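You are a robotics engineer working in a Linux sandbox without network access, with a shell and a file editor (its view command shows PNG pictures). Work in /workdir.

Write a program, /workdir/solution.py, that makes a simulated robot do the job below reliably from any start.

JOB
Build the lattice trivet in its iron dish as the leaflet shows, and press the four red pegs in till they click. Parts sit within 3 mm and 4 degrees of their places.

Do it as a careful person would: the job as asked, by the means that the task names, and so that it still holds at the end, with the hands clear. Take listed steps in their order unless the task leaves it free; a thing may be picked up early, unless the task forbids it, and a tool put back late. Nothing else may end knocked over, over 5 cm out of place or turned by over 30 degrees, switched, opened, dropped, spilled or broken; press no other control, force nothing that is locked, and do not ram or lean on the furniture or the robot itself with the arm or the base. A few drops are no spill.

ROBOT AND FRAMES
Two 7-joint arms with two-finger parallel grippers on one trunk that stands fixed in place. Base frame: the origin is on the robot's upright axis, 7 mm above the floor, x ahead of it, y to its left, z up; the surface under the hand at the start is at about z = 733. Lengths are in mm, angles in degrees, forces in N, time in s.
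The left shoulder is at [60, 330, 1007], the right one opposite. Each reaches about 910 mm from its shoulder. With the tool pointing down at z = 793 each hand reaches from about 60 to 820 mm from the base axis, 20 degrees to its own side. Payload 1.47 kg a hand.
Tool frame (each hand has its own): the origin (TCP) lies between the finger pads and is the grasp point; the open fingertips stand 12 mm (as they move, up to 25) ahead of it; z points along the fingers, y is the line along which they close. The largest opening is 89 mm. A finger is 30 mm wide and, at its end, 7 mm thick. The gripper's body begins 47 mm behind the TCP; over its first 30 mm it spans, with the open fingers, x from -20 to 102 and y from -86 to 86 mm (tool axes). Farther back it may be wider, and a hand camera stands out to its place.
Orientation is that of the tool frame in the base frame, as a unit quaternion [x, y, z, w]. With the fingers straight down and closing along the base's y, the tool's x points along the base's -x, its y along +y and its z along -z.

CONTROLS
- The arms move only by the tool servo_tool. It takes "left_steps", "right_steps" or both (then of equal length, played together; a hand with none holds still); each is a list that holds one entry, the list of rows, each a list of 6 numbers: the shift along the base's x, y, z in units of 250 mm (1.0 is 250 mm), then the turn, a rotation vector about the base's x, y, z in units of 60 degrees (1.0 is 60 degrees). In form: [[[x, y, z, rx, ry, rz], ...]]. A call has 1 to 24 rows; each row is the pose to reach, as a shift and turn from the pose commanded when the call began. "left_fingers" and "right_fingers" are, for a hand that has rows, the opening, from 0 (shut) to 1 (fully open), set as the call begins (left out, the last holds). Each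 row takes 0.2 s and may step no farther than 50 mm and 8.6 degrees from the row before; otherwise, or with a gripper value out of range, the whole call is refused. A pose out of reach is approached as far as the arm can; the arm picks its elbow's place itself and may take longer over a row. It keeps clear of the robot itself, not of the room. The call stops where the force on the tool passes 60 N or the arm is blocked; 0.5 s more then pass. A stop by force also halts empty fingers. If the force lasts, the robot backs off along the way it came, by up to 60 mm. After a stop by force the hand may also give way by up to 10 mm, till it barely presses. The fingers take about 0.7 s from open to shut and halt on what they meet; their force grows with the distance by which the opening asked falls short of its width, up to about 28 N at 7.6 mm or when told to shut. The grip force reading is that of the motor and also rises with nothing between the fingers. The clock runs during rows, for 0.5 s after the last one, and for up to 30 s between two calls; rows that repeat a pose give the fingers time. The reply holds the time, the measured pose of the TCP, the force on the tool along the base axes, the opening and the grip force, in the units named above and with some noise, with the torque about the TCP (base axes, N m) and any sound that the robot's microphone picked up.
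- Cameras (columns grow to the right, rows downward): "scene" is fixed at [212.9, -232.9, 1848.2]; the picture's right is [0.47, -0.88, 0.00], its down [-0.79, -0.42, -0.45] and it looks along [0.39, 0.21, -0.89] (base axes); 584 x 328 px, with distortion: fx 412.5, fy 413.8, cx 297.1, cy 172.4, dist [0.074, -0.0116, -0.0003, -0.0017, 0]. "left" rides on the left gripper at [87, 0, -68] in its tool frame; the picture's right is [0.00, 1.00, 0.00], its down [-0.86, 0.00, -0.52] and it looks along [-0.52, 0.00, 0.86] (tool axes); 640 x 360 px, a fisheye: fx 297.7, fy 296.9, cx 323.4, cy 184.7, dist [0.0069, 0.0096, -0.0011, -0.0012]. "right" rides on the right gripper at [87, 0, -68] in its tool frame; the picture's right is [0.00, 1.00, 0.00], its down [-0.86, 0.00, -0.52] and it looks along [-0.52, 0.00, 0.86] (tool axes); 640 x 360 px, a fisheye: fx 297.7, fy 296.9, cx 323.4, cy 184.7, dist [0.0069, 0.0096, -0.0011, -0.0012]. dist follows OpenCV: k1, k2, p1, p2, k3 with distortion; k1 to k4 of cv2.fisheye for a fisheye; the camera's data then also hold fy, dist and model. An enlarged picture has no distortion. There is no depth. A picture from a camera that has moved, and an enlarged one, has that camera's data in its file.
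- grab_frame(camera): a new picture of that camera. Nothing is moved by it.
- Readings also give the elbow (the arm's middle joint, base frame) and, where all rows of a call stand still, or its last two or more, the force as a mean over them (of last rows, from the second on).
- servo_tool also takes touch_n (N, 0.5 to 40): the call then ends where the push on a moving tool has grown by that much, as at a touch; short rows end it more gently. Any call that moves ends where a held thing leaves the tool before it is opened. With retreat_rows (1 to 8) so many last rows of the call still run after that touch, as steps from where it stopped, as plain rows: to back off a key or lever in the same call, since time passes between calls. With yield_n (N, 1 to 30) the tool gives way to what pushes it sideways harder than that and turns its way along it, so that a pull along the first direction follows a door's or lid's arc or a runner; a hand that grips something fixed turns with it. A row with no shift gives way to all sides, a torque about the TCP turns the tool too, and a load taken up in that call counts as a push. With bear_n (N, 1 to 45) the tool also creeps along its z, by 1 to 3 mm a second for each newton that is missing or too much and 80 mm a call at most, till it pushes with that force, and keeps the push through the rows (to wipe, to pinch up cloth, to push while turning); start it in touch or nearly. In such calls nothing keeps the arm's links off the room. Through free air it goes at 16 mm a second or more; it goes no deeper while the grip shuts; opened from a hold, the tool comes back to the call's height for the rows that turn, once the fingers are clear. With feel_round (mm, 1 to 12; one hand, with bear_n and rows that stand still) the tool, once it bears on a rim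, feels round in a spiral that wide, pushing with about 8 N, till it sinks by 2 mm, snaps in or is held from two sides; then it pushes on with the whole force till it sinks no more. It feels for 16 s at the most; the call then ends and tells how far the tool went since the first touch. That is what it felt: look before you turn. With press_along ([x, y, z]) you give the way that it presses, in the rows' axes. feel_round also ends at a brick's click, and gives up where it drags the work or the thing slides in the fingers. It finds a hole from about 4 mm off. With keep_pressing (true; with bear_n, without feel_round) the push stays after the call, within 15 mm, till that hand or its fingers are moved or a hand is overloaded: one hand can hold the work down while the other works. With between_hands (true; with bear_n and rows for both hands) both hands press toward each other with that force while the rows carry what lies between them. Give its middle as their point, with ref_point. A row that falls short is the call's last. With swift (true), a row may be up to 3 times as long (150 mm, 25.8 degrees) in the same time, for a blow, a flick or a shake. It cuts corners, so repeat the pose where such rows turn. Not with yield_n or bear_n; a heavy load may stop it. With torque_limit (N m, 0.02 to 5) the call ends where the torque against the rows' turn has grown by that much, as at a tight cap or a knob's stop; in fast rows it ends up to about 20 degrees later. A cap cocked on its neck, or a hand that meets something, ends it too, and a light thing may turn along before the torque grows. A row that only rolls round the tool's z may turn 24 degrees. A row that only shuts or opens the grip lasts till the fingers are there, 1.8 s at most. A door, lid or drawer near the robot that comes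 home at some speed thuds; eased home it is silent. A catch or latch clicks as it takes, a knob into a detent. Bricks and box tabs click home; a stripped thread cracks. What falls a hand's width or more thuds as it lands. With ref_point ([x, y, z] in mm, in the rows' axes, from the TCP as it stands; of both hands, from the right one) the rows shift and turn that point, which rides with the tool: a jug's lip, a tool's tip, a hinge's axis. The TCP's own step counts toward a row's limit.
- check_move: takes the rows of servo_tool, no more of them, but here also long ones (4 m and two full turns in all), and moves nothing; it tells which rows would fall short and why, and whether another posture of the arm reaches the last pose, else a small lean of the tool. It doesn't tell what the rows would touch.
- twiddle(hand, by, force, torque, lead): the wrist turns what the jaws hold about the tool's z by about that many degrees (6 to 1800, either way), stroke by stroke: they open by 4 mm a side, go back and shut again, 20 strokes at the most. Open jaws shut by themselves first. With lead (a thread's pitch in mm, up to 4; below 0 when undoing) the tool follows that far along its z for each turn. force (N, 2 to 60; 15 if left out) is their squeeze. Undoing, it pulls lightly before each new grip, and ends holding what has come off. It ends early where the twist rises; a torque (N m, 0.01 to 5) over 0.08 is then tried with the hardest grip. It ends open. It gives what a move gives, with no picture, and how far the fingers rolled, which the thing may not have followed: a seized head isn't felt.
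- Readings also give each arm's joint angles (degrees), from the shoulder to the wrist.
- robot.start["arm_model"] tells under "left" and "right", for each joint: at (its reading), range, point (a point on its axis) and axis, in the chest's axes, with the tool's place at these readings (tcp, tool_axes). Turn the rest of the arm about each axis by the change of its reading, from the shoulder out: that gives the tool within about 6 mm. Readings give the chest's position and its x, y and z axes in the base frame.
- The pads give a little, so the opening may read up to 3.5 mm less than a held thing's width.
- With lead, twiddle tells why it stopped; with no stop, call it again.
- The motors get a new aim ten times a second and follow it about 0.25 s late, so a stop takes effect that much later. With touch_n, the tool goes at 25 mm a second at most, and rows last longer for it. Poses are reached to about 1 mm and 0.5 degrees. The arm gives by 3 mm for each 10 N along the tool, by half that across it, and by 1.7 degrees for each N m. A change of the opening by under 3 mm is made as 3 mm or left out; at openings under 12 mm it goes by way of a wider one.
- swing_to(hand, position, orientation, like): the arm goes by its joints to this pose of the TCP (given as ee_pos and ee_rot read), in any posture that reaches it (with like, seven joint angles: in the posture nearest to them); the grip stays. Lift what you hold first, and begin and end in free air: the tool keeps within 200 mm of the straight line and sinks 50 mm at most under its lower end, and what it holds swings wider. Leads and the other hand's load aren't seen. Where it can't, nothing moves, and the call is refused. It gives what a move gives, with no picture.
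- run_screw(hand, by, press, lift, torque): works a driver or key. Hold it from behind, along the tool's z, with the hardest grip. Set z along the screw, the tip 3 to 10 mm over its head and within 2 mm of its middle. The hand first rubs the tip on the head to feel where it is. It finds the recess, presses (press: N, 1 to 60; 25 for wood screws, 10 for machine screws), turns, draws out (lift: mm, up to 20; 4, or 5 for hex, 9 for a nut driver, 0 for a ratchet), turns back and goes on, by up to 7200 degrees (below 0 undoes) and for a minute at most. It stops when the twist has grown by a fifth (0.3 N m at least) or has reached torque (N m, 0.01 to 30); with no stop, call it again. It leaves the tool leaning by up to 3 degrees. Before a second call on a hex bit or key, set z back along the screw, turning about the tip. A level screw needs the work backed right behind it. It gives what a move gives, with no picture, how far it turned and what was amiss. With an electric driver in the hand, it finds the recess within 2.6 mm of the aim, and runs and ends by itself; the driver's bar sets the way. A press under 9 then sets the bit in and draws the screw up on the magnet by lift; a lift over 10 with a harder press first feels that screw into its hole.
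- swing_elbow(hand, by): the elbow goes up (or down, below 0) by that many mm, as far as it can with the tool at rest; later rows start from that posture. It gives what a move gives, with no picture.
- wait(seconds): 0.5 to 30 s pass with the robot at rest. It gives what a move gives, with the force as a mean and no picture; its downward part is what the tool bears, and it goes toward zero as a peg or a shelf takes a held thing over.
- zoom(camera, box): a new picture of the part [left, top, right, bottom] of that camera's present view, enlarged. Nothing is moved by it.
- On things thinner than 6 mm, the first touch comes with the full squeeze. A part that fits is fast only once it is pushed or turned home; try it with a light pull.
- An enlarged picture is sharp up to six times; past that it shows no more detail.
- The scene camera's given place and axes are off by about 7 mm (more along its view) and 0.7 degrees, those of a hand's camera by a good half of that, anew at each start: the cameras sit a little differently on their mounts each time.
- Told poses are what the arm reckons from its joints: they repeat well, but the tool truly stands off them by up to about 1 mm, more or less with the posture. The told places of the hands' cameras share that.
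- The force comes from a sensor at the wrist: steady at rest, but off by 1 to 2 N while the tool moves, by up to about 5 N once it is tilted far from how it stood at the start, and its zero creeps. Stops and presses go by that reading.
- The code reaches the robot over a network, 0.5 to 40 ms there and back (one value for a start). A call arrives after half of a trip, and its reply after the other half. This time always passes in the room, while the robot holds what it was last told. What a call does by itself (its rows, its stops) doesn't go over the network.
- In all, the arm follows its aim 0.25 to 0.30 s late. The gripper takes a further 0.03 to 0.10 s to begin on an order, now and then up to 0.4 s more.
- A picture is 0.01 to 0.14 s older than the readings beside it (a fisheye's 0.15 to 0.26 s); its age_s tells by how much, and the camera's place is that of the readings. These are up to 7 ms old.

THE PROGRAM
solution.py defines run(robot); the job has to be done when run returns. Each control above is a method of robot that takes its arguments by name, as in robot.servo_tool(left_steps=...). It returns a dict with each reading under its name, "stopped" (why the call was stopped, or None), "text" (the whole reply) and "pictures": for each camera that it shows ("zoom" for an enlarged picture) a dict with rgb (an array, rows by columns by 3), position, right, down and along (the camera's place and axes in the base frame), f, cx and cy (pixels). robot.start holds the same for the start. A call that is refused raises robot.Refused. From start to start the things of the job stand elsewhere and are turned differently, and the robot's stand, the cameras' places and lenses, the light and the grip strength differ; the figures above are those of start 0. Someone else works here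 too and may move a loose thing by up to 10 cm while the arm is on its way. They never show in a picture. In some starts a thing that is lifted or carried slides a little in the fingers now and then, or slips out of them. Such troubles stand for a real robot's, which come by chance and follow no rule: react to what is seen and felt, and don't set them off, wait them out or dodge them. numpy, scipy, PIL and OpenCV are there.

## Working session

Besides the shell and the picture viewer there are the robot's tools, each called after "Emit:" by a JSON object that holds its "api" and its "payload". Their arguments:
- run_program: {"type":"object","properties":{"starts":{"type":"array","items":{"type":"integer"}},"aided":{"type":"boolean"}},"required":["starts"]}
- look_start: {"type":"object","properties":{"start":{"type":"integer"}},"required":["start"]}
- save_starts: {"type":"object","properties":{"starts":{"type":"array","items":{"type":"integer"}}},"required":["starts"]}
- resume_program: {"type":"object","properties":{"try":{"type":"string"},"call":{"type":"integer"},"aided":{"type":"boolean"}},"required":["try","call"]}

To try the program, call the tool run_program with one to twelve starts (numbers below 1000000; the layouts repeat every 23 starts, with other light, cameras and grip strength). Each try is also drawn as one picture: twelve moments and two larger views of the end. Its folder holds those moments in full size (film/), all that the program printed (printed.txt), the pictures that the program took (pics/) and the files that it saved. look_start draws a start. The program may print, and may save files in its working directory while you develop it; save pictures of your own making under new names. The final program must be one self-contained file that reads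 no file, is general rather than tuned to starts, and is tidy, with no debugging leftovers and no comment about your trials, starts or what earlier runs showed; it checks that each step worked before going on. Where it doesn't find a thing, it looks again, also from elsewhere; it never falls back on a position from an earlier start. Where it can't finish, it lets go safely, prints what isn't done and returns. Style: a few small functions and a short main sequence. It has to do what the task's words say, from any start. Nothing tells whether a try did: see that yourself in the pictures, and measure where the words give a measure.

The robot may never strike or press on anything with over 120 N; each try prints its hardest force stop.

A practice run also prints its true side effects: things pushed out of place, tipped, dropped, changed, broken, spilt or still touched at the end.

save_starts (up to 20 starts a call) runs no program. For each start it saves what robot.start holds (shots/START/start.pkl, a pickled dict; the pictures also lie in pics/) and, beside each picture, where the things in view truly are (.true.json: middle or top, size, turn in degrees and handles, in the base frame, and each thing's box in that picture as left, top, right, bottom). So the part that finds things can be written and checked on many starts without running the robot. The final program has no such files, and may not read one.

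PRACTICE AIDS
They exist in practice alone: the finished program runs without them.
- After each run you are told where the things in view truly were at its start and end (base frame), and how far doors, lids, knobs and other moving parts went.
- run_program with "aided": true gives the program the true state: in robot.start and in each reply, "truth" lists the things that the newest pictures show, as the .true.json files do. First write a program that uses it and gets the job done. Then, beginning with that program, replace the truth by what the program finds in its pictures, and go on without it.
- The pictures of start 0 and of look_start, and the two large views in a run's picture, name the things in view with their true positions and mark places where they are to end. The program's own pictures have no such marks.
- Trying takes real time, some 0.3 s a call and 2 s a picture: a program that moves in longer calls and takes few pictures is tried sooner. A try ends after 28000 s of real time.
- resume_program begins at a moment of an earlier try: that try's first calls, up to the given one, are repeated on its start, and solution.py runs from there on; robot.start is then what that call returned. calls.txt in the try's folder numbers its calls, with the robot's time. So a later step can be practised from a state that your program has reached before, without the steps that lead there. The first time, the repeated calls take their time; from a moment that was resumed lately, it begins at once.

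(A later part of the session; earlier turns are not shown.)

```bash
cd /workdir && cat src/40_motion.py src/50_survey.py src/52_find.py
```

```text
# ---------------------------------------------------------------- moving

class Arm(Kinematics):
    """One arm with its gripper and camera."""

    def __init__(self, robot, name, bench):
        start = robot.start
        super().__init__(np.add(start['chest position'], start['arm_model'][name]['point'][0]), name == 'left')
        self.robot, self.name, self.bench = robot, name, bench
        self.other = None
        self.held, self.grip = None, None
        self.note(start)
        self.aim = self.pose
        self.lens = start['pictures'][name]
        self.mount = inv(self.pose) @ camera_pose(self.lens)
        self.mount_error = np.eye(4)

    def note(self, reply):
        self.reply = reply
        self.pose = shift(*reply[self.name + '_ee_pos'])
        self.pose[:3, :3] = Rotation.from_quat(reply[self.name + '_ee_rot']).as_matrix()
        self.joints = np.array(reply[self.name + '_joint angles'])
        self.force = np.array(reply[self.name + '_ft_force'])
        self.opening = reply[self.name + '_grip_width']
        self.bench.click_heard |= bool(re.search('heard.*(snap|click)', reply['text']))
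        if self.held and self.opening < self.grip.width / 2:
            lost, self.held, self.aim = self.held, None, self.pose
            raise Trouble(f'the {lost.shape.name} slipped out of the {self.name} hand')

    def rest(self, seconds=0.5):
        self.note(self.robot.wait(seconds=seconds))

    def move(self, goal, step=25.0, opening=None, still=0, **options):
        """Moves in a straight line; tells whether something stopped the hand on its way."""
        start, twist = self.aim, twist_to(goal, self.aim)
        count = int(max(norm(twist[:3]) / step, norm(twist[3:]) / 6)) + 1
        shares = np.minimum(np.arange(1, count + still + 1) / count, 1)[:24]
        options[self.name + '_steps'] = [np.outer(shares, twist / [250, 250, 250, 60, 60, 60]).tolist()]
        if opening is not None:
            options[self.name + '_fingers'] = float(min(opening / FULL_OPENING, 1))
        self.note(self.robot.servo_tool(**options))
        stopped, share = self.reply['stopped'], shares[-1]
        if stopped:
            share = (self.pose[:3, 3] - start[:3, 3]) @ twist[:3] / max(twist[:3] @ twist[:3], 1e-6)
        self.aim = from_twist(np.r_[start[:3, 3], 0, 0, 0] + share * twist) @ shift(*-start[:3, 3]) @ start
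        if 'measured one' in (stopped or '') or norm(self.aim[:3, 3] - self.pose[:3, 3]) > 20:
            self.aim = self.pose
        if not stopped and share < 1:
            return self.move(goal, step, still=still, **options)
        return bool(stopped)

    def rise(self, height):
        self.move(shift(z=height) @ self.aim, step=10)
        self.aim = self.pose

    def bear(self, force, aside=(0, 0), **options):
        """Bears down with a force on what the hand touches."""
        self.move(shift(*aside) @ self.aim, still=8, bear_n=force, press_along=[0, 0, -1], **options)
        self.aim = shift(z=self.pose[2, 3] - self.aim[2, 3]) @ self.aim

    def set_fingers(self, opening):
        self.move(self.aim, opening=opening, still=2)

    def load(self):
        """The held part in the base frame."""
        return Thing(self.held.shape, self.pose @ self.held.pose)

    def room(self, joints, other_joints=None, loaded=True):
        """For each posture, how far the arm stays from the surroundings and from the other arm."""
        centres, radii = self.balls(joints, held=loaded and self.held)
        others, other_radii = self.other.balls(self.other.joints if other_joints is None else other_joints)
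        to_other = (norm(centres[:, :, None] - others[0]) - other_radii).min(2)
        return (np.minimum(self.bench.distance(centres), to_other) - radii).min(1)

    def best_posture(self, pose):
        """The easiest clear posture for a tool pose and its cost; the cost is infinite if there is none."""
        q = self.postures(pose)
        if not len(q):
            return None, np.inf
        centres, radii = self.balls(q, hand=False)
        room = (self.bench.distance(centres) - radii).min(1)
        slack = abs(q[:, None] - JOINT_RANGE).min((1, 2))
        cost = ((q[:, 2] / 50) ** 2 + (q[:, 4] / 110) ** 2 + (q[:, 6] / 130) ** 4 + (np.maximum(8 - slack, 0) / 5) ** 2
                + (np.maximum(45 - q[:, 3], 0) / 12) ** 2 + (np.maximum(70 - room, 0) / 25) ** 2)
        cost[room < 15] = np.inf
        return q[cost.argmin()], cost.min()

    def way_is_clear(self, stops):
        """Whether swinging through these postures comes no nearer to anything than its ends do."""
        path = np.vstack([np.linspace(a, b, 25) for a, b in zip([self.joints] + stops, stops)])
        room = self.room(path)
        return room.min() > min(20, room[0] - 2, max(room[-1] - 2, -5))

    def swing(self, pose, joints, splits=2):
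        """Goes to a pose by the joints; a swing that the robot finds too wide is made in halves."""
        try:
            self.note(self.robot.swing_to(hand=self.name, position=pose[:3, 3].tolist(), like=joints.tolist(),
                                          orientation=Rotation.from_matrix(pose[:3, :3]).as_quat().tolist()))
        except self.robot.Refused as refusal:
            if not splits:
                raise Trouble(f'the {self.name} arm cannot swing: {refusal}') from refusal
            halfway = (self.joints + joints) / 2
            self.swing(self.frames(halfway)[-1][0], halfway, splits - 1)
            self.swing(pose, joints, splits - 1)
        self.aim = self.pose if self.reply['stopped'] else pose
        if self.reply['stopped']:
            raise Trouble(f'the {self.name} arm was stopped: {self.reply["stopped"]}')

    def stops_between(self, goal, joints, bow):
        """Postures on a line to the goal that bows out by a vector."""
        count = max(int(abs(joints - self.joints).max() / 45) + 1, 2 + (norm(bow) > 45))
        for share in np.arange(1, count) / count:
            between = self.joints + share * (joints - self.joints)
            pose = self.frames(between)[-1][0]
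            pose[:3, 3] = (1 - share) * self.aim[:3, 3] + share * goal[:3, 3] + bow * np.sin(np.pi * share)
            yield min(self.postures(pose), key=lambda q: norm(q - between), default=between)

    def routes(self, goal, joints):
        """Lists of postures by which to reach the goal, the lowest and most direct first."""
        yield []
        bows = np.array(list(itertools.product((0, -90, -200), (0, 90, -90), (15, 60, 150))))
        for bow in bows[norm(bows * [1, 1, 2]).argsort()]:
            yield list(self.stops_between(goal, joints, bow))

    def travel(self, goal):
        """Goes to a pose in free air by a way that is clear of everything known."""
        joints, cost = self.best_posture(goal)
        for route in self.routes(goal, joints) if cost < np.inf else ():
            if self.way_is_clear(route + [joints]):
                for stop in route:
                    self.swing(self.frames(stop)[-1][0], stop)
                return self.swing(goal, joints)
        raise Trouble(f'the {self.name} arm has no clear way to {goal[:3, 3].round()}')

    def home(self):
        y = max(self.shoulder[1] * 1.5, self.bench.right_end(380) + 170)
        return tool_down((380, y, self.bench.z + 230), 0)

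    def parked_posture(self):
        return np.array([heading(self.home()[:3, 3] - self.shoulder), -25, 0, 140, 0, 65, 0]) * self.signs

    def park(self):
        if norm(twist_to(self.home(), self.aim)) > 25:
            self.travel(self.home())

    def look(self, target, half_angle=90):
        """Enlarges a square of the camera's view about a point, as wide as the view allows."""
        self.rest()
        ray = apply(inv(self.pose @ self.mount @ self.mount_error), target)
        off_axis = ray[:2] * np.arctan2(norm(ray[:2]), ray[2]) / max(norm(ray[:2]), 1e-6)
        size = np.array(self.lens['rgb'].shape[1::-1])
        half = min(int(self.lens['f'] * np.radians(half_angle)), size[1] // 2)
        centre = np.clip(self.lens['f'] * off_axis + [self.lens['cx'], self.lens['cy']], half, size - half)
        reply = self.robot.zoom(camera=self.name, box=np.r_[centre - half, centre + half].astype(int).tolist())
        return View(reply['pictures']['zoom'], self.name, self.mount, self.mount_error, self.opening)


# ---------------------------------------------------------------- surveying the bench

NEAR_X, FAR_X, BENCH_SPAN = 240, 1020, 1180
LEAFLET_LEAN = 18
CLUTTER_HEIGHT = 65
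CELL = 2.0
ROUGH_BENCH_HEIGHT = 738.0
SURVEY_HEIGHT = 410.0
HOVER = 50.0


def find_right_end(view, z):
    """The bench's right end, behind which a wall stands, as a frame whose y points into the free side."""
    best = (0, shift(y=-800))
    for yaw in np.arange(-20, 20.1, 0.5):
        frame = shift(600, view.pose[1, 3], z) @ rot('z', yaw)
        tone, seen = view.sample(apply(frame, grid((-220, 260), (-560, -60), 3)))
        steps = np.where((seen[:, 4:] & seen[:, :-4])[..., None], tone[:, 4:] - tone[:, :-4], 0)
        strength = np.percentile(steps[..., 0] - steps[..., 2], 45, axis=0)
        if strength.max() > max(best[0], 0.06):
            best = (strength.max(), frame @ shift(y=-554 + 3 * strength.argmax()))
    return best[1]


def look_down(arm, x, y, turn):
    """A picture from above a spot, with the hand turned about as asked; None if it cannot get there."""
    spot = np.array([x, y, arm.bench.z])
    outward = heading(spot - arm.shoulder)
    for nearer, less, lean in itertools.product((0, 50, 100, 150), (0, -20, 20, -40, 40), (25, 15, 35)):
        eye = spot + [0, 0, SURVEY_HEIGHT] - nearer * rot('z', outward)[:3, 0]
        pose = tool_down(eye, outward + turn + less, lean + nearer / 10) @ shift(*-arm.mount[:3, 3])
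        joints, cost = arm.best_posture(pose)
        if cost < 4 and arm.room(joints)[0] > 25:
            with suppress(Trouble):
                arm.travel(pose)
                return arm.look(spot)
    return None


def sweep(arm, offset):
    """Overlapping pictures of this arm's side of the bench, with the hand turned in various ways."""
    arm.other.park()
    arm.set_fingers(0)
    outer, inner = (arm.bench.right_end(600) + 150, -70) if arm.name == 'right' else (390, 60)
    middle = (outer + inner) / 2
    spots = ((430, outer, 0), (380, (outer + middle) / 2, 60), (430, middle, -80),
             (430, inner, 70), (600, inner, 0), (760, inner, -20), (760, middle, 0),
             (600, middle, 45), (600, outer, -45), (760, outer, 0))
    return [view for x, y, turn in spots if (view := look_down(arm, x + offset, y, turn))]


def peak(scores):
    """Row and column of the highest score, to a fraction of a cell; None if it lies on the border."""
    row, column = np.unravel_index(scores.argmax(), scores.shape)
    if not (0 < row < scores.shape[0] - 1 and 0 < column < scores.shape[1] - 1):
        return None
    low, mid, high = np.array([scores[row - 1:row + 2, column], scores[row, column - 1:column + 2]]).T
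    return [row, column] + 0.5 * (high - low) / np.maximum(2 * mid - low - high, 1e-9)


def match_grain(views, z, reach):
    """Pairs of pixels in two views that show the same patch of the bench's grain."""
    points = grid((NEAR_X, FAR_X), (-800, 700), 1, z)
    half, span = 20, 20 + reach
    flats = [(texture(tone), ndimage.minimum_filter(seen, 2 * half)) for tone, seen in (v.sample(points) for v in views)]
    cells = list(itertools.product(*(range(span, size - span, 36) for size in points.shape[:2])))
    matches = []
    for i, j in itertools.combinations(range(len(views)), 2):
        pairs = []
        for r, c in (cell for cell in cells if flats[i][1][cell] and flats[j][1][cell]):
            scores = cv2.matchTemplate(flats[j][0][r - span:r + span, c - span:c + span],
                                       flats[i][0][r - half:r + half, c - half:c + half], cv2.TM_CCOEFF_NORMED)
            at = peak(scores)
            if at is not None and scores.max() > 0.55:
                pairs.append((points[r, c], points[r, c] + np.r_[at - reach, 0]))
        if len(pairs) > 4:
            here, there = np.transpose(pairs, (1, 0, 2))
            matches.append((i, j, views[i].project(here), views[j].project(there)))
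    return matches


def calibrate(views, z, z_doubt):
    """Corrects the views' poses so that they agree; returns the bench height and each camera's mounting error."""
    doubt = np.r_[z_doubt, ([4] * 3 + [0.4] * 3) * 2, ([0.4] * 3 + [0.04] * 3) * len(views)]

    def adopt(guess):
        twists = (guess * doubt)[1:].reshape(-1, 6)
        errors = {'left': from_twist(twists[0]), 'right': from_twist(twists[1])}
        for view, twist in zip(views, twists[2:]):
            view.pose = view.told @ errors[view.hand] @ from_twist(twist)
        return z + guess[0] * z_doubt, errors

    def gaps(guess):
        height, _ = adopt(guess)
        return np.vstack([views[i].at_height(a, height) - views[j].at_height(b, height) for i, j, a, b in matches])[:, :2]

    state = np.zeros(len(doubt))
    for reach, scales in ((28, (20, 8, 4, 2, 1)), (4, (1, 0.6, 0.5))):
        matches = match_grain(views, adopt(state)[0], reach)
        if not matches:
            raise Trouble('the bench top cannot be made out')
        for scale in scales:
            weights = 1 / scale / (1 + (norm(gaps(state))[:, None] / scale) ** 2)
            state = least_squares(lambda s: np.r_[(weights * gaps(s)).ravel(), s], state, method='lm', max_nfev=2).x
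    return adopt(state)


# ---------------------------------------------------------------- finding things

ON_BENCH = (2.5, 2.5, 0.3, 0.1, 0.1, 1.2)
ANYHOW = (2.5, 2.5, 4, 5, 4, 1.2)
LEAST_MATCH = 0.42
PEG_RED = np.float32([1, -1.25, 0.25])


def nearest_views(views, points):
    """The four views that show most of these points from most nearly above."""
    showing = [view for view in views if view.sample(points[None])[1].mean() > 0.6]
    return sorted(showing, key=lambda view: norm(view.pose[:2, 3] - points.mean(0)[:2]))[:4]


def from_above(views, points):
    """The median tone that the views show at a grid of points; 0 where none shows them."""
    stack = np.array([np.where(seen[..., None], tone, np.nan) for tone, seen in (v.sample(points) for v in views)])
    middle = np.isfinite(stack).sum(0) // 2
    return np.nan_to_num(np.take_along_axis(np.sort(stack, 0), middle[None], 0)[0])


def hues(tone):
    """How red and how pale a tone is."""
    return np.stack([tone[..., 0] - tone[..., 1], tone[..., 2] - tone[..., 0]], -1)


def summits(scores, spacing, count):
    """Cells of the highest local maxima."""
    cells = np.argwhere((scores == ndimage.maximum_filter(scores, spacing)) & (scores > 0))
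    return sorted(map(tuple, cells), key=lambda cell: -scores[cell])[:count]


class Chart:
    """The bench as a set of views shows it from above, on a grid that is square to its right end."""

    def __init__(self, views, wall, z):
        self.views, self.yaw = views, heading(wall[:3, 0])
        self.frame = shift(*wall[:2, 3], z) @ rot('z', self.yaw)
        self.frame = self.frame @ shift(inv(self.frame)[0, 3] + NEAR_X, -20)
        self.floor = apply(self.frame, grid((0, FAR_X - NEAR_X), (0, BENCH_SPAN), CELL))
        self.wood = np.median(self.tone(0), (0, 1))
        self.leaflet_feet = self.find_leaflet_feet()
        self.open = ~ndimage.maximum_filter(np.cumsum(self.leaflet_feet, 0) > 0, 5)
        self.open[:, :12] = self.open[:30] = False

    def tone(self, height):
        return blur(from_above(self.views, self.floor + [0, 0, height]), 1)

    def find_leaflet_feet(self):
        """The straight lines at which the wood gives way to a broad sheet of paper."""
        tone = self.tone(0) - self.wood
        pale = hues(tone)[..., 1]
        paper = (pale > 0.2) & (tone[..., 2] > 0.15)
        sheet = np.roll(paper | (tone[..., 1] < -0.4), -32, 0)
        steps = (np.roll(pale, -3, 0) - np.roll(pale, 2, 0) > 0.16) & np.roll(paper, -3, 0) & (self.floor[..., 0] > 700)
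        lines, _ = ndimage.label(ndimage.binary_opening(steps, np.ones((1, 20))))
        return np.isin(lines, [line for line, (_, across) in enumerate(ndimage.find_objects(lines), 1)
                               if across.stop - across.start > 45 and sheet[lines == line].mean() > 0.6])

    def clutter(self, dish):
        """Cells under broad things, other than the dish, that are darker than the wood and of another hue."""
        tone = self.tone(CLUTTER_HEIGHT / 2) - self.wood
        odd = ndimage.binary_fill_holes((norm(hues(tone)) > 0.25) & (tone[..., 1] < -0.25))
        odd &= ndimage.minimum_filter(self.open, (1, 61)) & (norm(self.floor - dish.position) > 160)
        return ndimage.binary_opening(odd, np.ones((16, 16)))

    def obstacles(self, clutter):
        """Points that fill the leaflets and the clutter."""
        coarse = (np.indices(clutter.shape) % 3 == 0).all(0)
        slope = (self.frame @ rot('y', LEAFLET_LEAN))[:3, 2]
        return np.vstack([self.floor[self.leaflet_feet & coarse] + slope * up for up in range(0, 300, 8)]
                         + [self.floor[clutter & coarse] + [0, 0, up] for up in range(CLUTTER_HEIGHT, 0, -15)])

    def edge_field(self, height):
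        """Edges that the views agree on at a height: complex numbers at twice the angle of the edge's normal."""
        total, count = 0, 0.5
        for view in self.views:
            tone, seen = view.sample(self.floor + [0, 0, height], blur(view.tone, 0.8))
            dx, dy = np.gradient(tone, axis=(0, 1))
            weight = ndimage.minimum_filter(seen, 3) * np.exp(-(norm(self.floor[..., :2] - view.pose[:2, 3]) / 350) ** 2)
            total += weight * ((dx + 1j * dy) ** 2).sum(2) / ((dx ** 2 + dy ** 2).sum(2) + 0.07 ** 2)
            count += weight
        return (total / count).astype(np.complex64)

    def search(self, shape, rest, allowed, count):
        """The likeliest places of a shape that lies in a given way, judged by the outline of its top."""
        edges, yaws = apply(rest, shape.lines), np.arange(0, 180, 2.0)
        top = edges[..., 2].max()
        size = [fft.next_fast_len(n + 80) for n in allowed.shape]
        spectrum, scores = fft.fft2(self.edge_field(top) * allowed, size), []
        for turn in rot('z', yaws):
            a, b = apply(turn, edges[(edges[..., 2] > top - 6).all(1)]).transpose(1, 0, 2)
            template = np.zeros(size, np.complex64)
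            cells = np.round(np.linspace(a, b, 14)[..., :2] / CELL).astype(int)
            np.add.at(template, (cells[..., 0], cells[..., 1]), np.tile(-np.exp(2j * np.radians(heading(b - a))), (14, 1)))
            scores.append(fft.ifft2(spectrum * fft.fft2(template).conj()).real[:allowed.shape[0], :allowed.shape[1]])
        best, best_yaw = np.max(scores, 0) * allowed, self.yaw + yaws[np.argmax(scores, 0)]
        return [Thing(shape, shift(*self.floor[cell]) @ rot('z', best_yaw[cell]) @ rest) for cell in summits(best, 9, count)]

    def fit(self, thing, doubt=ON_BENCH, blockers=()):
        axes = rot('z', heading(thing.pose[:3, 0]))
        return fit([thing], nearest_views(self.views, thing.points()), doubt, axes, blockers)

    def fallen_slat(self, shape, known):
        """The best fit for a slat that lies on any of its faces, on the bench or across the known things."""
        guesses = [guess for rest, lift in itertools.product(shape.rests, (0, 12, 25))
                   for guess in self.search(shape, shift(z=lift) @ rest, self.open, 25) if not guess.cuts_into(known)]
        fits = [self.fit(guess, ANYHOW, known) for guess in guesses]
        fits = sorted((thing for thing in fits if not thing.cuts_into(known)), key=lambda thing: -thing.match)
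        return fits

    def pegs(self, allowed):
        """Pegs at the places where something red of the size of a head lies."""
        red = from_above(self.views, self.floor + [0, 0, HEAD_RADIUS]) @ PEG_RED
        ring = abs(norm(grid((-10, 11), (-10, 11), 1)) - 9) < 1
        redness = blur(red, 2) - ndimage.percentile_filter(red, 70, footprint=ring)
        spots = [self.floor[cell] for cell in summits((redness - 0.15) * allowed, 9, 8)]
        return [peg_at(spot, nearest_views(self.views, spot[None])) for spot in spots]

    def cells(self, thing):
        """Index of the cells that a thing covers."""
        cells = (apply(inv(self.frame), thing.points())[:, :2] / CELL).round().astype(int)
        return tuple(cells.clip(0, np.array(self.open.shape) - 1).T)

    def claim(self, candidates, wanted, allowed):
        """The best candidates, one for each wanted shape, that do not overlap; their cells are struck from allowed."""
        wanted, found = list(wanted), []
        for thing in sorted(candidates, key=lambda thing: -thing.match):
            if thing.match > LEAST_MATCH and thing.shape in wanted and allowed[self.cells(thing)].mean() > 0.8:
                wanted.remove(thing.shape)
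                found.append(thing)
                covered = np.zeros_like(allowed)
                covered[self.cells(thing)] = True
                allowed &= ~ndimage.maximum_filter(covered, 3)
        return found

    def loose_things(self, wanted, allowed):
        """The peg block and those of the wanted parts that lie on the allowed cells."""
        found = []
        for kinds, ways, count in (((BLOCK,), 2, 4), ((LONG_MAPLE, SHORT_MAPLE), 1, 12), ((LONG_WALNUT, SHORT_WALNUT), 1, 12)):
            candidates = [self.fit(guess) for shape in kinds if shape in wanted for rest in shape.rests[:ways]
                          for guess in self.search(shape, rest, allowed, count)]
            found += self.claim(candidates, wanted, allowed)
        return found + self.claim(self.pegs(allowed), wanted, allowed)


def peg_at(spot, views):
    """The peg whose head rests on a spot, standing on that head or lying on its side."""
    poses = [shift(z=HEAD_HEIGHT) @ rot('x', 180)]
    poses += list(rot('z', np.arange(0, 360, 30)) @ shift(-HEAD_HEIGHT / 2, 0, HEAD_RADIUS) @ rot('y', 90))
    fits = [fit([Thing(PEG, shift(*spot) @ pose)], views, (2.5, 2.5, 0.3, 0.1, 0.1, 10)) for pose in poses]
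    return max(fits, key=lambda peg: peg.match)
```

```bash
cd /workdir && cat src/54_bench.py src/60_plan.py
```

```text
# ---------------------------------------------------------------- what stands where

class Bench:
    """What is known of the bench top and of everything on it."""

    def __init__(self):
        self.z, self.z_doubt = ROUGH_BENCH_HEIGHT, 20.0
        self.wall = shift(y=-800)
        self.fixtures = cKDTree(np.empty((0, 3)))
        self.dish, self.loose = None, []
        self.built, self.pressed, self.click_heard = set(), set(), False

    def right_end(self, x):
        return self.wall[1, 3] + (x - self.wall[0, 3]) * self.wall[1, 0] / self.wall[0, 0]

    def distance(self, points):
        """How far points are from the wall, from tall things and from the layer in which the parts lie."""
        tall = self.fixtures.query(points, eps=0.1, distance_upper_bound=140)[0]
        return np.min([apply(inv(self.wall), points)[..., 1], points[..., 2] - self.z - 30, tall], 0)

    def lattice(self, frame=None):
        """The parts that are in their places."""
        frame = self.dish.pose if frame is None else frame
        return [Thing(shape, frame @ place) for step, (shape, place) in enumerate(LEAFLET) if step in self.built]

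    def points(self, without=None):
        things = [thing for thing in (self.dish, *self.lattice(), *self.loose) if thing is not without]
        return np.vstack([thing.points() for thing in things] + [self.fixtures.data])

    def free_spots(self):
        """Spots between the arms, the roomiest first."""
        spots = grid((380, 560), (-250, 250), 20, self.z).reshape(-1, 3).astype(float)
        room = cKDTree(self.points()[:, :2]).query(spots[:, :2])[0]
        return spots[np.argsort(0.3 * norm(spots[:, :2] - [460, 20]) - np.minimum(room, 130))]

    def take_stock(self, views):
        chart = Chart(views, self.wall, self.z)
        self.dish = chart.fit(chart.search(DISH, np.eye(4), chart.open, 1)[0])
        if self.dish.match < 0.3:
            raise Trouble('the dish is not to be seen')
        clutter = chart.clutter(self.dish)
        self.fixtures = cKDTree(chart.obstacles(clutter))
        wanted = [BLOCK] + [shape for step, (shape, _) in enumerate(LEAFLET) if step not in self.built]
        allowed = chart.open & ~ndimage.maximum_filter(clutter, 7) & (norm(chart.floor - self.dish.position) > 122)
        self.loose = chart.loose_things(wanted, allowed)


def feel_bench_height(arm):
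    """Touches a free spot of the bench with the shut fingers."""
    bench, spot = arm.bench, arm.bench.free_spots()[0]
    touching = tool_down(spot + [0, 0, fingertip(0)], heading(spot - arm.shoulder))
    arm.travel(shift(z=HOVER + 20) @ touching)
    arm.move(shift(z=-20) @ touching, step=3, touch_n=3)
    height = arm.pose[2, 3] - fingertip(0)
    arm.rise(HOVER)
    if abs(height - bench.z) > 18:
        raise Trouble('the bench is not as high as it looks')
    bench.z, bench.z_doubt = height, 0.3


def survey(arms, bench, offset):
    """Looks over the whole bench with both hand cameras and finds everything on it."""
    def interpret():
        bench.z, errors = calibrate(views, bench.z, bench.z_doubt)
        for arm in arms:
            arm.mount_error = errors[arm.name]
        for view in views:
            view.mask_hand(2)
        bench.take_stock(views)

    left, right = arms
    if bench.dish is None:
        right.rise(120)
        bench.wall = find_right_end(right.look(right.pose[:3, 3] + [150, -500, -400]), bench.z)
    views = sweep(right, offset) + sweep(left, offset)
    if bench.z_doubt > 1:
        interpret()
        feel_bench_height(left)
    interpret()


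# ---------------------------------------------------------------- choosing grips

PLAY = 11.0
LOOK_OPENING = 40.0


@dataclass(eq=False)
class Grip:
    """Where the tool stands in a part's frame, how wide the part is there, and how awkward that is."""
    pose: np.ndarray
    width: float
    cost: float


@dataclass(eq=False)
class Reach:
    """An arm that applies a grip with its tool at a pose; without one the cost is infinite."""
    cost: float = np.inf
    arm: Arm = None
    grip: Grip = None
    tool: np.ndarray = None

    def __lt__(self, other):
        return self.cost < other.cost

    def __bool__(self):
        return bool(self.cost < np.inf)


def pinch(lean, depth):
    """Tool pose whose fingers reach so deep along z, about the z axis, while leaning about y."""
    side = -1 if lean < 0 else 1
    corner = np.interp(abs(lean), (0, 10, 20, 30, 45, 60, 90), (-16, -14, -10, -6, 0, 4, 5))
    return shift(side * corner, 0, depth) @ rot('y', lean) @ shift(side * 16, 0, -fingertip(16))


def both_ways(*values):
    return sorted({sign * value for value in values for sign in (1, -1)}, key=abs)


def grips_of(shape):
    """The ways to hold a part, the best first."""
    if shape is PEG:
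        ends = ((shift(z=-STEM_LENGTH), 14, 2 * STEM_RADIUS), (shift(z=HEAD_HEIGHT) @ FINGERS_DOWN, 10, 2 * HEAD_RADIUS))
        grips = [Grip(end @ pinch(lean, depth), width, abs(lean) / 40 + min(lean ** 2 / 2000, 1.5))
                 for end, depth, width in ends for lean in both_ways(0, 10, 20, 30, 45, 55, 65, 77, 90)]
    else:
        faces = zip(rot('x', [0, 90, 180, 270]), (SLAT_HEIGHT, SLAT_WIDTH) * 2, (SLAT_WIDTH, SLAT_HEIGHT) * 2)
        offsets = [x for x in both_ways(0, 26, 48, 64, 80, 92) if abs(x) < shape.length / 2 - 10]
        grips = [Grip(face @ shift(x, 0, -height / 2) @ pinch(lean, depth), width,
                      (x / 40) ** 2 + abs(lean) / 15 + (14 - depth) / 3)
                 for face, height, width in faces for x in offsets
                 for lean in both_ways(0, 10, 20, 30, 45) for depth in (14, 9)]
        for grip in grips:
            ends_hidden = apply(inv(grip.pose), [shape.length / 2, 0, 0])[0] > 100
            grip.cost += 3 * (ends_hidden and shape is LONG_WALNUT)
    return sorted(grips, key=lambda grip: grip.cost)


def likenesses(shape):
    """The turns that leave a part as it is."""
    return rot('z', np.arange(0, 360, 15 if shape is PEG else 180))


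def hand_gap(tool, boxes, points):
    local = apply(inv(tool), points)
    local = local[box_distance(box((-60, 117), 90, (-200, 25)), local) < 10]
    return min(box_distance(bounds, local).min(initial=10) for bounds in boxes)


def try_reach(arm, grip, tool, points):
    """Rates coming down to a tool pose among these points, and opening or closing the fingers there."""
    if tool[2, 2] > -0.4 or abs(tool[2, 1]) > 0.45:
        return Reach()
    boxes = hand_boxes(grip.width + PLAY, grip.width)
    if min(apply(tool, corners(bounds))[:, 2].min() for bounds in boxes) < arm.bench.z + 1.5:
        return Reach()
    joints, hover_cost = arm.best_posture(shift(z=HOVER) @ tool)
    if hover_cost == np.inf:
        return Reach()
    gap = hand_gap(tool, boxes, points)
    if gap < 1 or arm.room(joints, arm.other.parked_posture(), loaded=False)[0] < 0:
        return Reach()
    return Reach(grip.cost + max(hover_cost, arm.best_posture(tool)[1]) + (10 - gap) ** 2 / 25, arm, grip, tool)


def reach_to_take(arm, grip, part, points):
    """The best way to take a part with a grip; a slat far away may be taken askew, as it rights itself in the jaws."""
    best = Reach()
    for skew in both_ways(0) if part.shape is PEG else both_ways(0, 12, 24):
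        if best.cost > grip.cost + abs(skew) / 3:
            for turn in likenesses(part.shape):
                reach = try_reach(arm, grip, part.pose @ turn @ rot('x', skew) @ grip.pose, points)
                reach.cost += abs(skew) / 3
                best = min(best, reach)
    return best


def reach_to_put(arm, grip, shape, goal, points):
    """The best way to bring a part to a pose with a grip; the last few millimetres it may sink by itself."""
    return min(try_reach(arm, grip, shift(z=3) @ goal @ turn @ grip.pose, points) for turn in likenesses(shape))


def cheapest(grips, rate):
    """The best reach that rate gives for any of the grips, which come sorted by cost."""
    best = Reach()
    for grip in grips:
        if grip.cost + 1.5 < best.cost:
            best = min(best, rate(grip))
    return best


def plan_direct(arm, part, goal):
    """How this arm can take a part so that it can also put it at the goal."""
    def rate(grip):
        put = reach_to_put(arm, grip, part.shape, goal, points)
        take = reach_to_take(arm, grip, part, points) if put else Reach()
        take.cost += put.cost - grip.cost
        return take

    points = arm.bench.points(without=part)
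    return cheapest(grips_of(part.shape), rate)


def plan_taking(arm, part):
    points = arm.bench.points(without=part)
    return cheapest(grips_of(part.shape), lambda grip: reach_to_take(arm, grip, part, points))


def plan_putting(arm, shape, goal):
    points = arm.bench.points()
    return cheapest(grips_of(shape), lambda grip: reach_to_put(arm, grip, shape, goal, points))


def plan_setting_down(arm):
    """How the held part can be laid on a free spot between the arms."""
    shape, points, best = arm.held.shape, arm.bench.points(), Reach()
    surroundings = cKDTree(points[:, :2])
    for spot, turn, rest in itertools.product(arm.bench.free_spots()[:40:8], rot('z', np.arange(0, 360, 30)), shape.rests):
        pose = shift(*spot) @ turn @ rest
        room = surroundings.query(apply(pose, shape.points)[:, :2])[0].min()
        if room > 8:
            reach = try_reach(arm, arm.grip, shift(z=3) @ pose @ arm.grip.pose, points)
            reach.cost += 200 / room
            best = min(best, reach)
    return best


def plan_pressing(arm, part):
    """How the shut fingertips can be set on the middle of a part's top."""
    tips = [Grip(shift(z=part.shape.top) @ FINGERS_DOWN @ rot('y', lean) @ shift(np.sign(lean) * 15, 0, -fingertip(0)),
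                 0, abs(lean) / 10) for lean in both_ways(0, 10, 20, 30, 45)]
    points = arm.bench.points()
    return cheapest(tips, lambda tip: reach_to_put(arm, tip, part.shape, part.pose, points))


def meeting_poses(giver, across):
    """Poses of the giver's tool over a free spot, with the taker's tool at the pose across from it."""
    toward = across[:3, 2] - [0, 0, 1]
    aligned = from_twist(np.r_[0, 0, 0, Rotation.align_vectors([[0, giver.shoulder[1], 0]], [toward])[0].as_rotvec(True)])
    spot = giver.bench.free_spots()[0]
    for height, yaw, roll in itertools.product((110, 160, 230), (0, -25, 25), range(0, 360, 30)):
        centre = shift(*spot + [0, 0, height]) @ rot('z', yaw) @ rot('y', roll)
        yield height / 60, centre @ aligned @ shift(z=-fingertip(0))


def plan_meeting(giver, goal):
    """Where the giver should hold its part out, and the grip with which the other hand can take and place it."""
    taker, shape, points = giver.other, giver.held.shape, giver.bench.points()
    giver_hand = np.vstack([fill(bounds, 5) for bounds in hand_boxes(giver.grip.width + PLAY, giver.grip.width)])

    def rate(grip):
        boxes, best = hand_boxes(grip.width + PLAY, grip.width), Reach()
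        put = reach_to_put(taker, grip, shape, goal, points)
        for across in giver.held.pose @ likenesses(shape)[::6 if shape is PEG else 1] @ grip.pose:
            if put and hand_gap(across, boxes, giver_hand) > 2:
                for cost, tool in meeting_poses(giver, across):
                    cost += put.cost + abs(across[1, 1]) + meeting_cost(giver, tool, tool @ across, best.cost - cost)
                    best = min(best, Reach(cost, taker, Grip(inv(giver.held.pose) @ across, grip.width, 0), tool))
        return best

    return cheapest(grips_of(shape), rate)


def meeting_cost(giver, giver_tool, taker_tool, limit):
    taker = giver.other
    giver_joints, giver_cost = giver.best_posture(giver_tool)
    if giver_cost >= limit:
        return np.inf
    taker_joints, taker_cost = taker.best_posture(taker_tool @ shift(z=-HOVER))
    if giver_cost + taker_cost >= limit or min(giver.room(giver_joints, taker_joints), taker.room(taker_joints, giver_joints)) < 5:
        return np.inf
    return giver_cost + max(taker_cost, taker.best_posture(taker_tool)[1])
```

```bash
cd /workdir && cat src/70_handle.py src/90_main.py
```

```text
# ---------------------------------------------------------------- handling the parts

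PRESS_FORCES = (12, 20, 27, 33, 38, 42, 45, 45, 45)


def look_at_part(arm, part):
    """The part as it lies under the hovering hand."""
    view = arm.look(part.position, part.shape.view_angle)
    if part.shape is PEG:
        head = apply(part.pose, [0, 0, HEAD_HEIGHT / 2])
        seen = peg_at(np.r_[head[:2], arm.bench.z], [view])
    else:
        seen = fit([part], [view], ON_BENCH)
    if seen.match < LEAST_MATCH:
        raise Trouble(f'the {part.shape.name} is no longer where it was')
    return seen


def close_on(arm, shape, grip):
    arm.set_fingers(0)
    if not -4 < arm.opening - grip.width < 2.5:
        arm.set_fingers(max(arm.opening, grip.width) + PLAY)
        raise Trouble(f'the {arm.name} hand got no proper hold of the {shape.name}')
    arm.held, arm.grip = Thing(shape, inv(grip.pose)), grip


def release(arm):
    arm.held = None
    arm.set_fingers(arm.grip.width + PLAY)


def take_easiest(choices, plan):
    """Picks up the part, with the arm, for which plan finds the easiest reach; returns that arm if there is one."""
    reach, part = min(((plan(arm, part), part) for arm, part in choices), key=lambda c: c[0], default=(Reach(), None))
    return take(reach.arm, part, reach, plan) if reach else None


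def take(arm, part, reach, plan):
    """Picks a part up after a last look from just above it, and plans anew if it lies otherwise than thought."""
    arm.other.park()
    arm.set_fingers(LOOK_OPENING)
    for _ in range(3):
        arm.travel(shift(z=HOVER) @ reach.tool)
        seen = look_at_part(arm, part)
        arm.bench.loose[arm.bench.loose.index(part)] = seen
        tool = seen.pose @ inv(part.pose) @ reach.tool
        if abs(part.pose[2, 2]) > 0.9 and part.shape is PEG:
            tool = shift(*seen.position - part.position) @ reach.tool
        if norm(seen.position - part.position) < 4 and norm(twist_to(tool, reach.tool)) < 10:
            break
        part, reach = seen, plan(arm, seen)
        if not reach:
            raise Trouble(f'the {part.shape.name} cannot be reached any more')
    arm.set_fingers(reach.grip.width + PLAY)
    arm.move(shift(z=30) @ tool, touch_n=4)
    if arm.move(tool, touch_n=4) and arm.pose[2, 3] > tool[2, 3] + 3:
        raise Trouble(f'the fingers met something above the {part.shape.name}')
    close_on(arm, part.shape, reach.grip)
    arm.bench.loose.remove(seen)
    arm.rise(HOVER)
    return arm


def look_in_hand(arm):
    """Finds out how the held part sits between the fingers."""
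    view = arm.look(arm.load().position, arm.held.shape.view_angle)
    seen = fit([arm.load()], [view], (2, 0.7, 1, 0.3, 3, 0.3), arm.pose)
    if seen.match > 0.3:
        arm.held = Thing(seen.shape, inv(arm.pose) @ seen.pose)


def hand_over(giver, goal):
    """Passes the held part to the other hand, which takes it so that it can put it at the goal."""
    taker = giver.other
    look_in_hand(giver)
    meeting = plan_meeting(giver, goal)
    if not meeting:
        raise Trouble(f'the hands find no way to pass the {giver.held.shape.name}')
    giver.travel(meeting.tool)
    look_in_hand(giver)
    part, grip = giver.load(), meeting.grip
    taker.set_fingers(LOOK_OPENING)
    taker.travel(part.pose @ grip.pose @ shift(z=-HOVER))
    giver_hand = Thing(Shape('hand', None, hand_boxes(giver.grip.width)), giver.pose)
    view = taker.look(part.position, part.shape.view_angle)
    part = fit([part], [view], (1, 1, 1, 1, 1, 1), blockers=[giver_hand])
    taker.set_fingers(grip.width + PLAY)
    if taker.move(part.pose @ grip.pose, touch_n=4):
        raise Trouble('the hands touched while passing a part')
    close_on(taker, part.shape, grip)
    release(giver)
    giver.move(giver.aim @ shift(z=-HOVER), step=10)
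    giver.park()
    return taker


def look_at_dish(arm):
    """Finds the dish anew from just above it; returns the frame of the lattice in it."""
    bench, blockers = arm.bench, [arm.load()] if arm.held else []
    view = arm.look((bench.dish.position + apply(arm.pose, [0, 0, 90])) / 2)
    dish = fit([bench.dish] + bench.lattice(), [view], (2, 2, 0.7, 0.15, 0.15, 0.7), blockers=blockers)
    if dish.match < 0.3:
        raise Trouble('the dish is no longer where it was')
    bench.dish = Thing(DISH, shift(*dish.position[:2], bench.z) @ rot('z', heading(dish.pose[:3, 0])))
    if not bench.built:
        return dish.pose
    parts = bench.lattice(dish.pose)
    first = fit(parts, [view], (1, 0.3, 0.05, 0.02, 0.02, 0.2), dish.pose, blockers)
    return first.pose @ inv(parts[0].pose) @ dish.pose


def lower_into(arm, seat):
    """Lowers the held part until it sits; where it lands on an edge, feels round and tries a little to each side."""
    force, proud = (12, 8) if arm.held.shape is PEG else (4, 3.5)
    for x, y in ((0, 0), (3, 0), (-3, 0), (0, 3), (0, -3)):
        aside = shift(*(seat[:2, :2] @ [x, y])) @ seat
        arm.move(shift(z=26) @ aside, touch_n=4)
        arm.move(shift(z=-4) @ aside, step=2, touch_n=4)
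        if arm.pose[2, 3] > seat[2, 3] + 1.5:
            arm.bear(force, feel_round=3)
        if arm.pose[2, 3] < seat[2, 3] + proud:
            return
        arm.rise(seat[2, 3] + 26 - arm.aim[2, 3])
    raise Trouble(f'the {arm.held.shape.name} does not go into its place')


def put_in_place(arm, step):
    """Carries the held part to the dish and lets it go in its place."""
    bench, (shape, place) = arm.bench, LEAFLET[step]
    reach = reach_to_put(arm, arm.grip, shape, bench.dish.pose @ place, bench.points())
    if not reach:
        raise Trouble(f'the place of the {shape.name} is out of reach')
    place = inv(bench.dish.pose) @ shift(z=-3) @ reach.tool @ inv(arm.grip.pose)
    arm.travel(shift(z=HOVER) @ reach.tool)
    look_in_hand(arm)
    lower_into(arm, look_at_dish(arm) @ place @ inv(arm.held.pose))
    release(arm)
    arm.rise(HOVER)
    bench.built.add(step)


def set_down(arm):
    """Lays the held part on a free spot, or else on whatever is under it."""
    reach = plan_setting_down(arm)
    if reach:
        arm.travel(shift(z=HOVER) @ reach.tool)
    arm.move(shift(z=arm.bench.z - arm.load().points()[:, 2].min() - 2) @ arm.aim, step=3, touch_n=3)
    arm.bench.loose.append(arm.load())
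    release(arm)
    arm.rise(HOVER)


def push_till_click(arm):
    """Pushes down harder and harder until a click is heard, then eases off, all the while giving way to side loads."""
    def bear(newtons):
        arm.bear(newtons, aside=0.3 * (arm.force - unloaded)[:2])

    unloaded = arm.force
    for force in PRESS_FORCES:
        bear(force)
        if arm.bench.click_heard:
            break
    else:
        arm.move(shift(z=-12) @ arm.aim, step=1.5, touch_n=10)
    for newtons in (force, force / 2, 2):
        bear(newtons)


def press_home(arms, bench, step):
    """Presses a part down with the shut fingers: a slat must then lie at its height, and a peg must have clicked."""
    shape, place = LEAFLET[step]
    reach = min(plan_pressing(arm, Thing(shape, bench.dish.pose @ place)) for arm in arms)
    if not reach:
        raise Trouble(f'no hand can press on the {shape.name}')
    arm, on_top = reach.arm, inv(bench.dish.pose) @ shift(z=-3) @ reach.tool
    arm.other.park()
    arm.travel(shift(z=HOVER) @ reach.tool)
    arm.set_fingers(0)
    home = look_at_dish(arm) @ on_top
    arm.move(shift(z=30) @ home, touch_n=4)
    if arm.move(shift(z=-5) @ home, step=3, touch_n=3):
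        push_till_click(arm) if shape is PEG else arm.bear(6)
    proud = arm.pose[2, 3] - home[2, 3]
    arm.rise(HOVER)
    print('PRESS', step, bench.click_heard, proud)
    if not -3.5 < proud < (STEM_LENGTH - 3 if shape is PEG else 2.7):
        bench.built.remove(step)
        raise Trouble(f'the {shape.name} is not in its place')
    if shape is PEG and not bench.click_heard:
        raise Trouble('a peg did not click')
    bench.click_heard = False
    bench.pressed.add(step)


def fetch(arms, bench, step):
    """Gets the part for a step into a hand that can put it in its place; returns that arm."""
    shape, goal = LEAFLET[step][0], bench.dish.pose @ LEAFLET[step][1]
    for _ in range(3):
        choices = [(arm, part) for arm in arms for part in bench.loose if part.shape is shape]
        if not choices:
            raise Trouble(f'no {shape.name} is to be seen')
        if arm := take_easiest(choices, lambda arm, part: plan_direct(arm, part, goal)):
            return arm
        givers = [arm for arm in arms if plan_putting(arm.other, shape, goal)]
        if arm := take_easiest([choice for choice in choices if choice[0] in givers], plan_taking):
            return hand_over(arm, goal)
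        if arm := take_easiest(choices, plan_taking):
            set_down(arm)
    raise Trouble(f'no hand can bring a {shape.name} to its place')


# ---------------------------------------------------------------- the job

PATIENCE = 5


def free_hands(arms):
    """Brings both hands clear of the work and of each other, with nothing in them."""
    for arm in sorted(arms, key=lambda arm: bool(arm.held)):
        with suppress(Trouble):
            arm.rest()
        if norm(arm.pose[:3, 3] - arm.other.pose[:3, 3]) < 90:
            arm.move(arm.aim @ shift(z=-HOVER), step=10)
        elif arm.pose[2, 3] < arm.bench.z + 90:
            arm.rise(HOVER)
        if arm.held:
            set_down(arm)
        arm.park()


def build(arms, bench):
    """Does the leaflet's steps that are still to do, in their order."""
    for step in range(len(LEAFLET)):
        if step not in bench.built:
            put_in_place(fetch(arms, bench, step), step)
        if step not in bench.pressed:
            press_home(arms, bench, step)


def run(robot):
    bench = Bench()
    arms = left, right = Arm(robot, 'left', bench), Arm(robot, 'right', bench)
    left.other, right.other = right, left
    setbacks = []
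    while len(bench.pressed) < len(LEAFLET) and setbacks.count(len(bench.pressed)) < PATIENCE:
        try:
            if setbacks:
                free_hands(arms)
            survey(arms, bench, offset=(0, 30, -30)[len(setbacks) % 3])
            build(arms, bench)
        except Trouble as trouble:
            print(f'Setback: {trouble}.')
            setbacks.append(len(bench.pressed))
    with suppress(Trouble):
        free_hands(arms)
    undone = [shape.name for step, (shape, _) in enumerate(LEAFLET) if step not in bench.pressed]
    print(f'Not done: {", ".join(undone)}.' if undone else 'Done: the lattice is built and all four pegs have clicked.')
```

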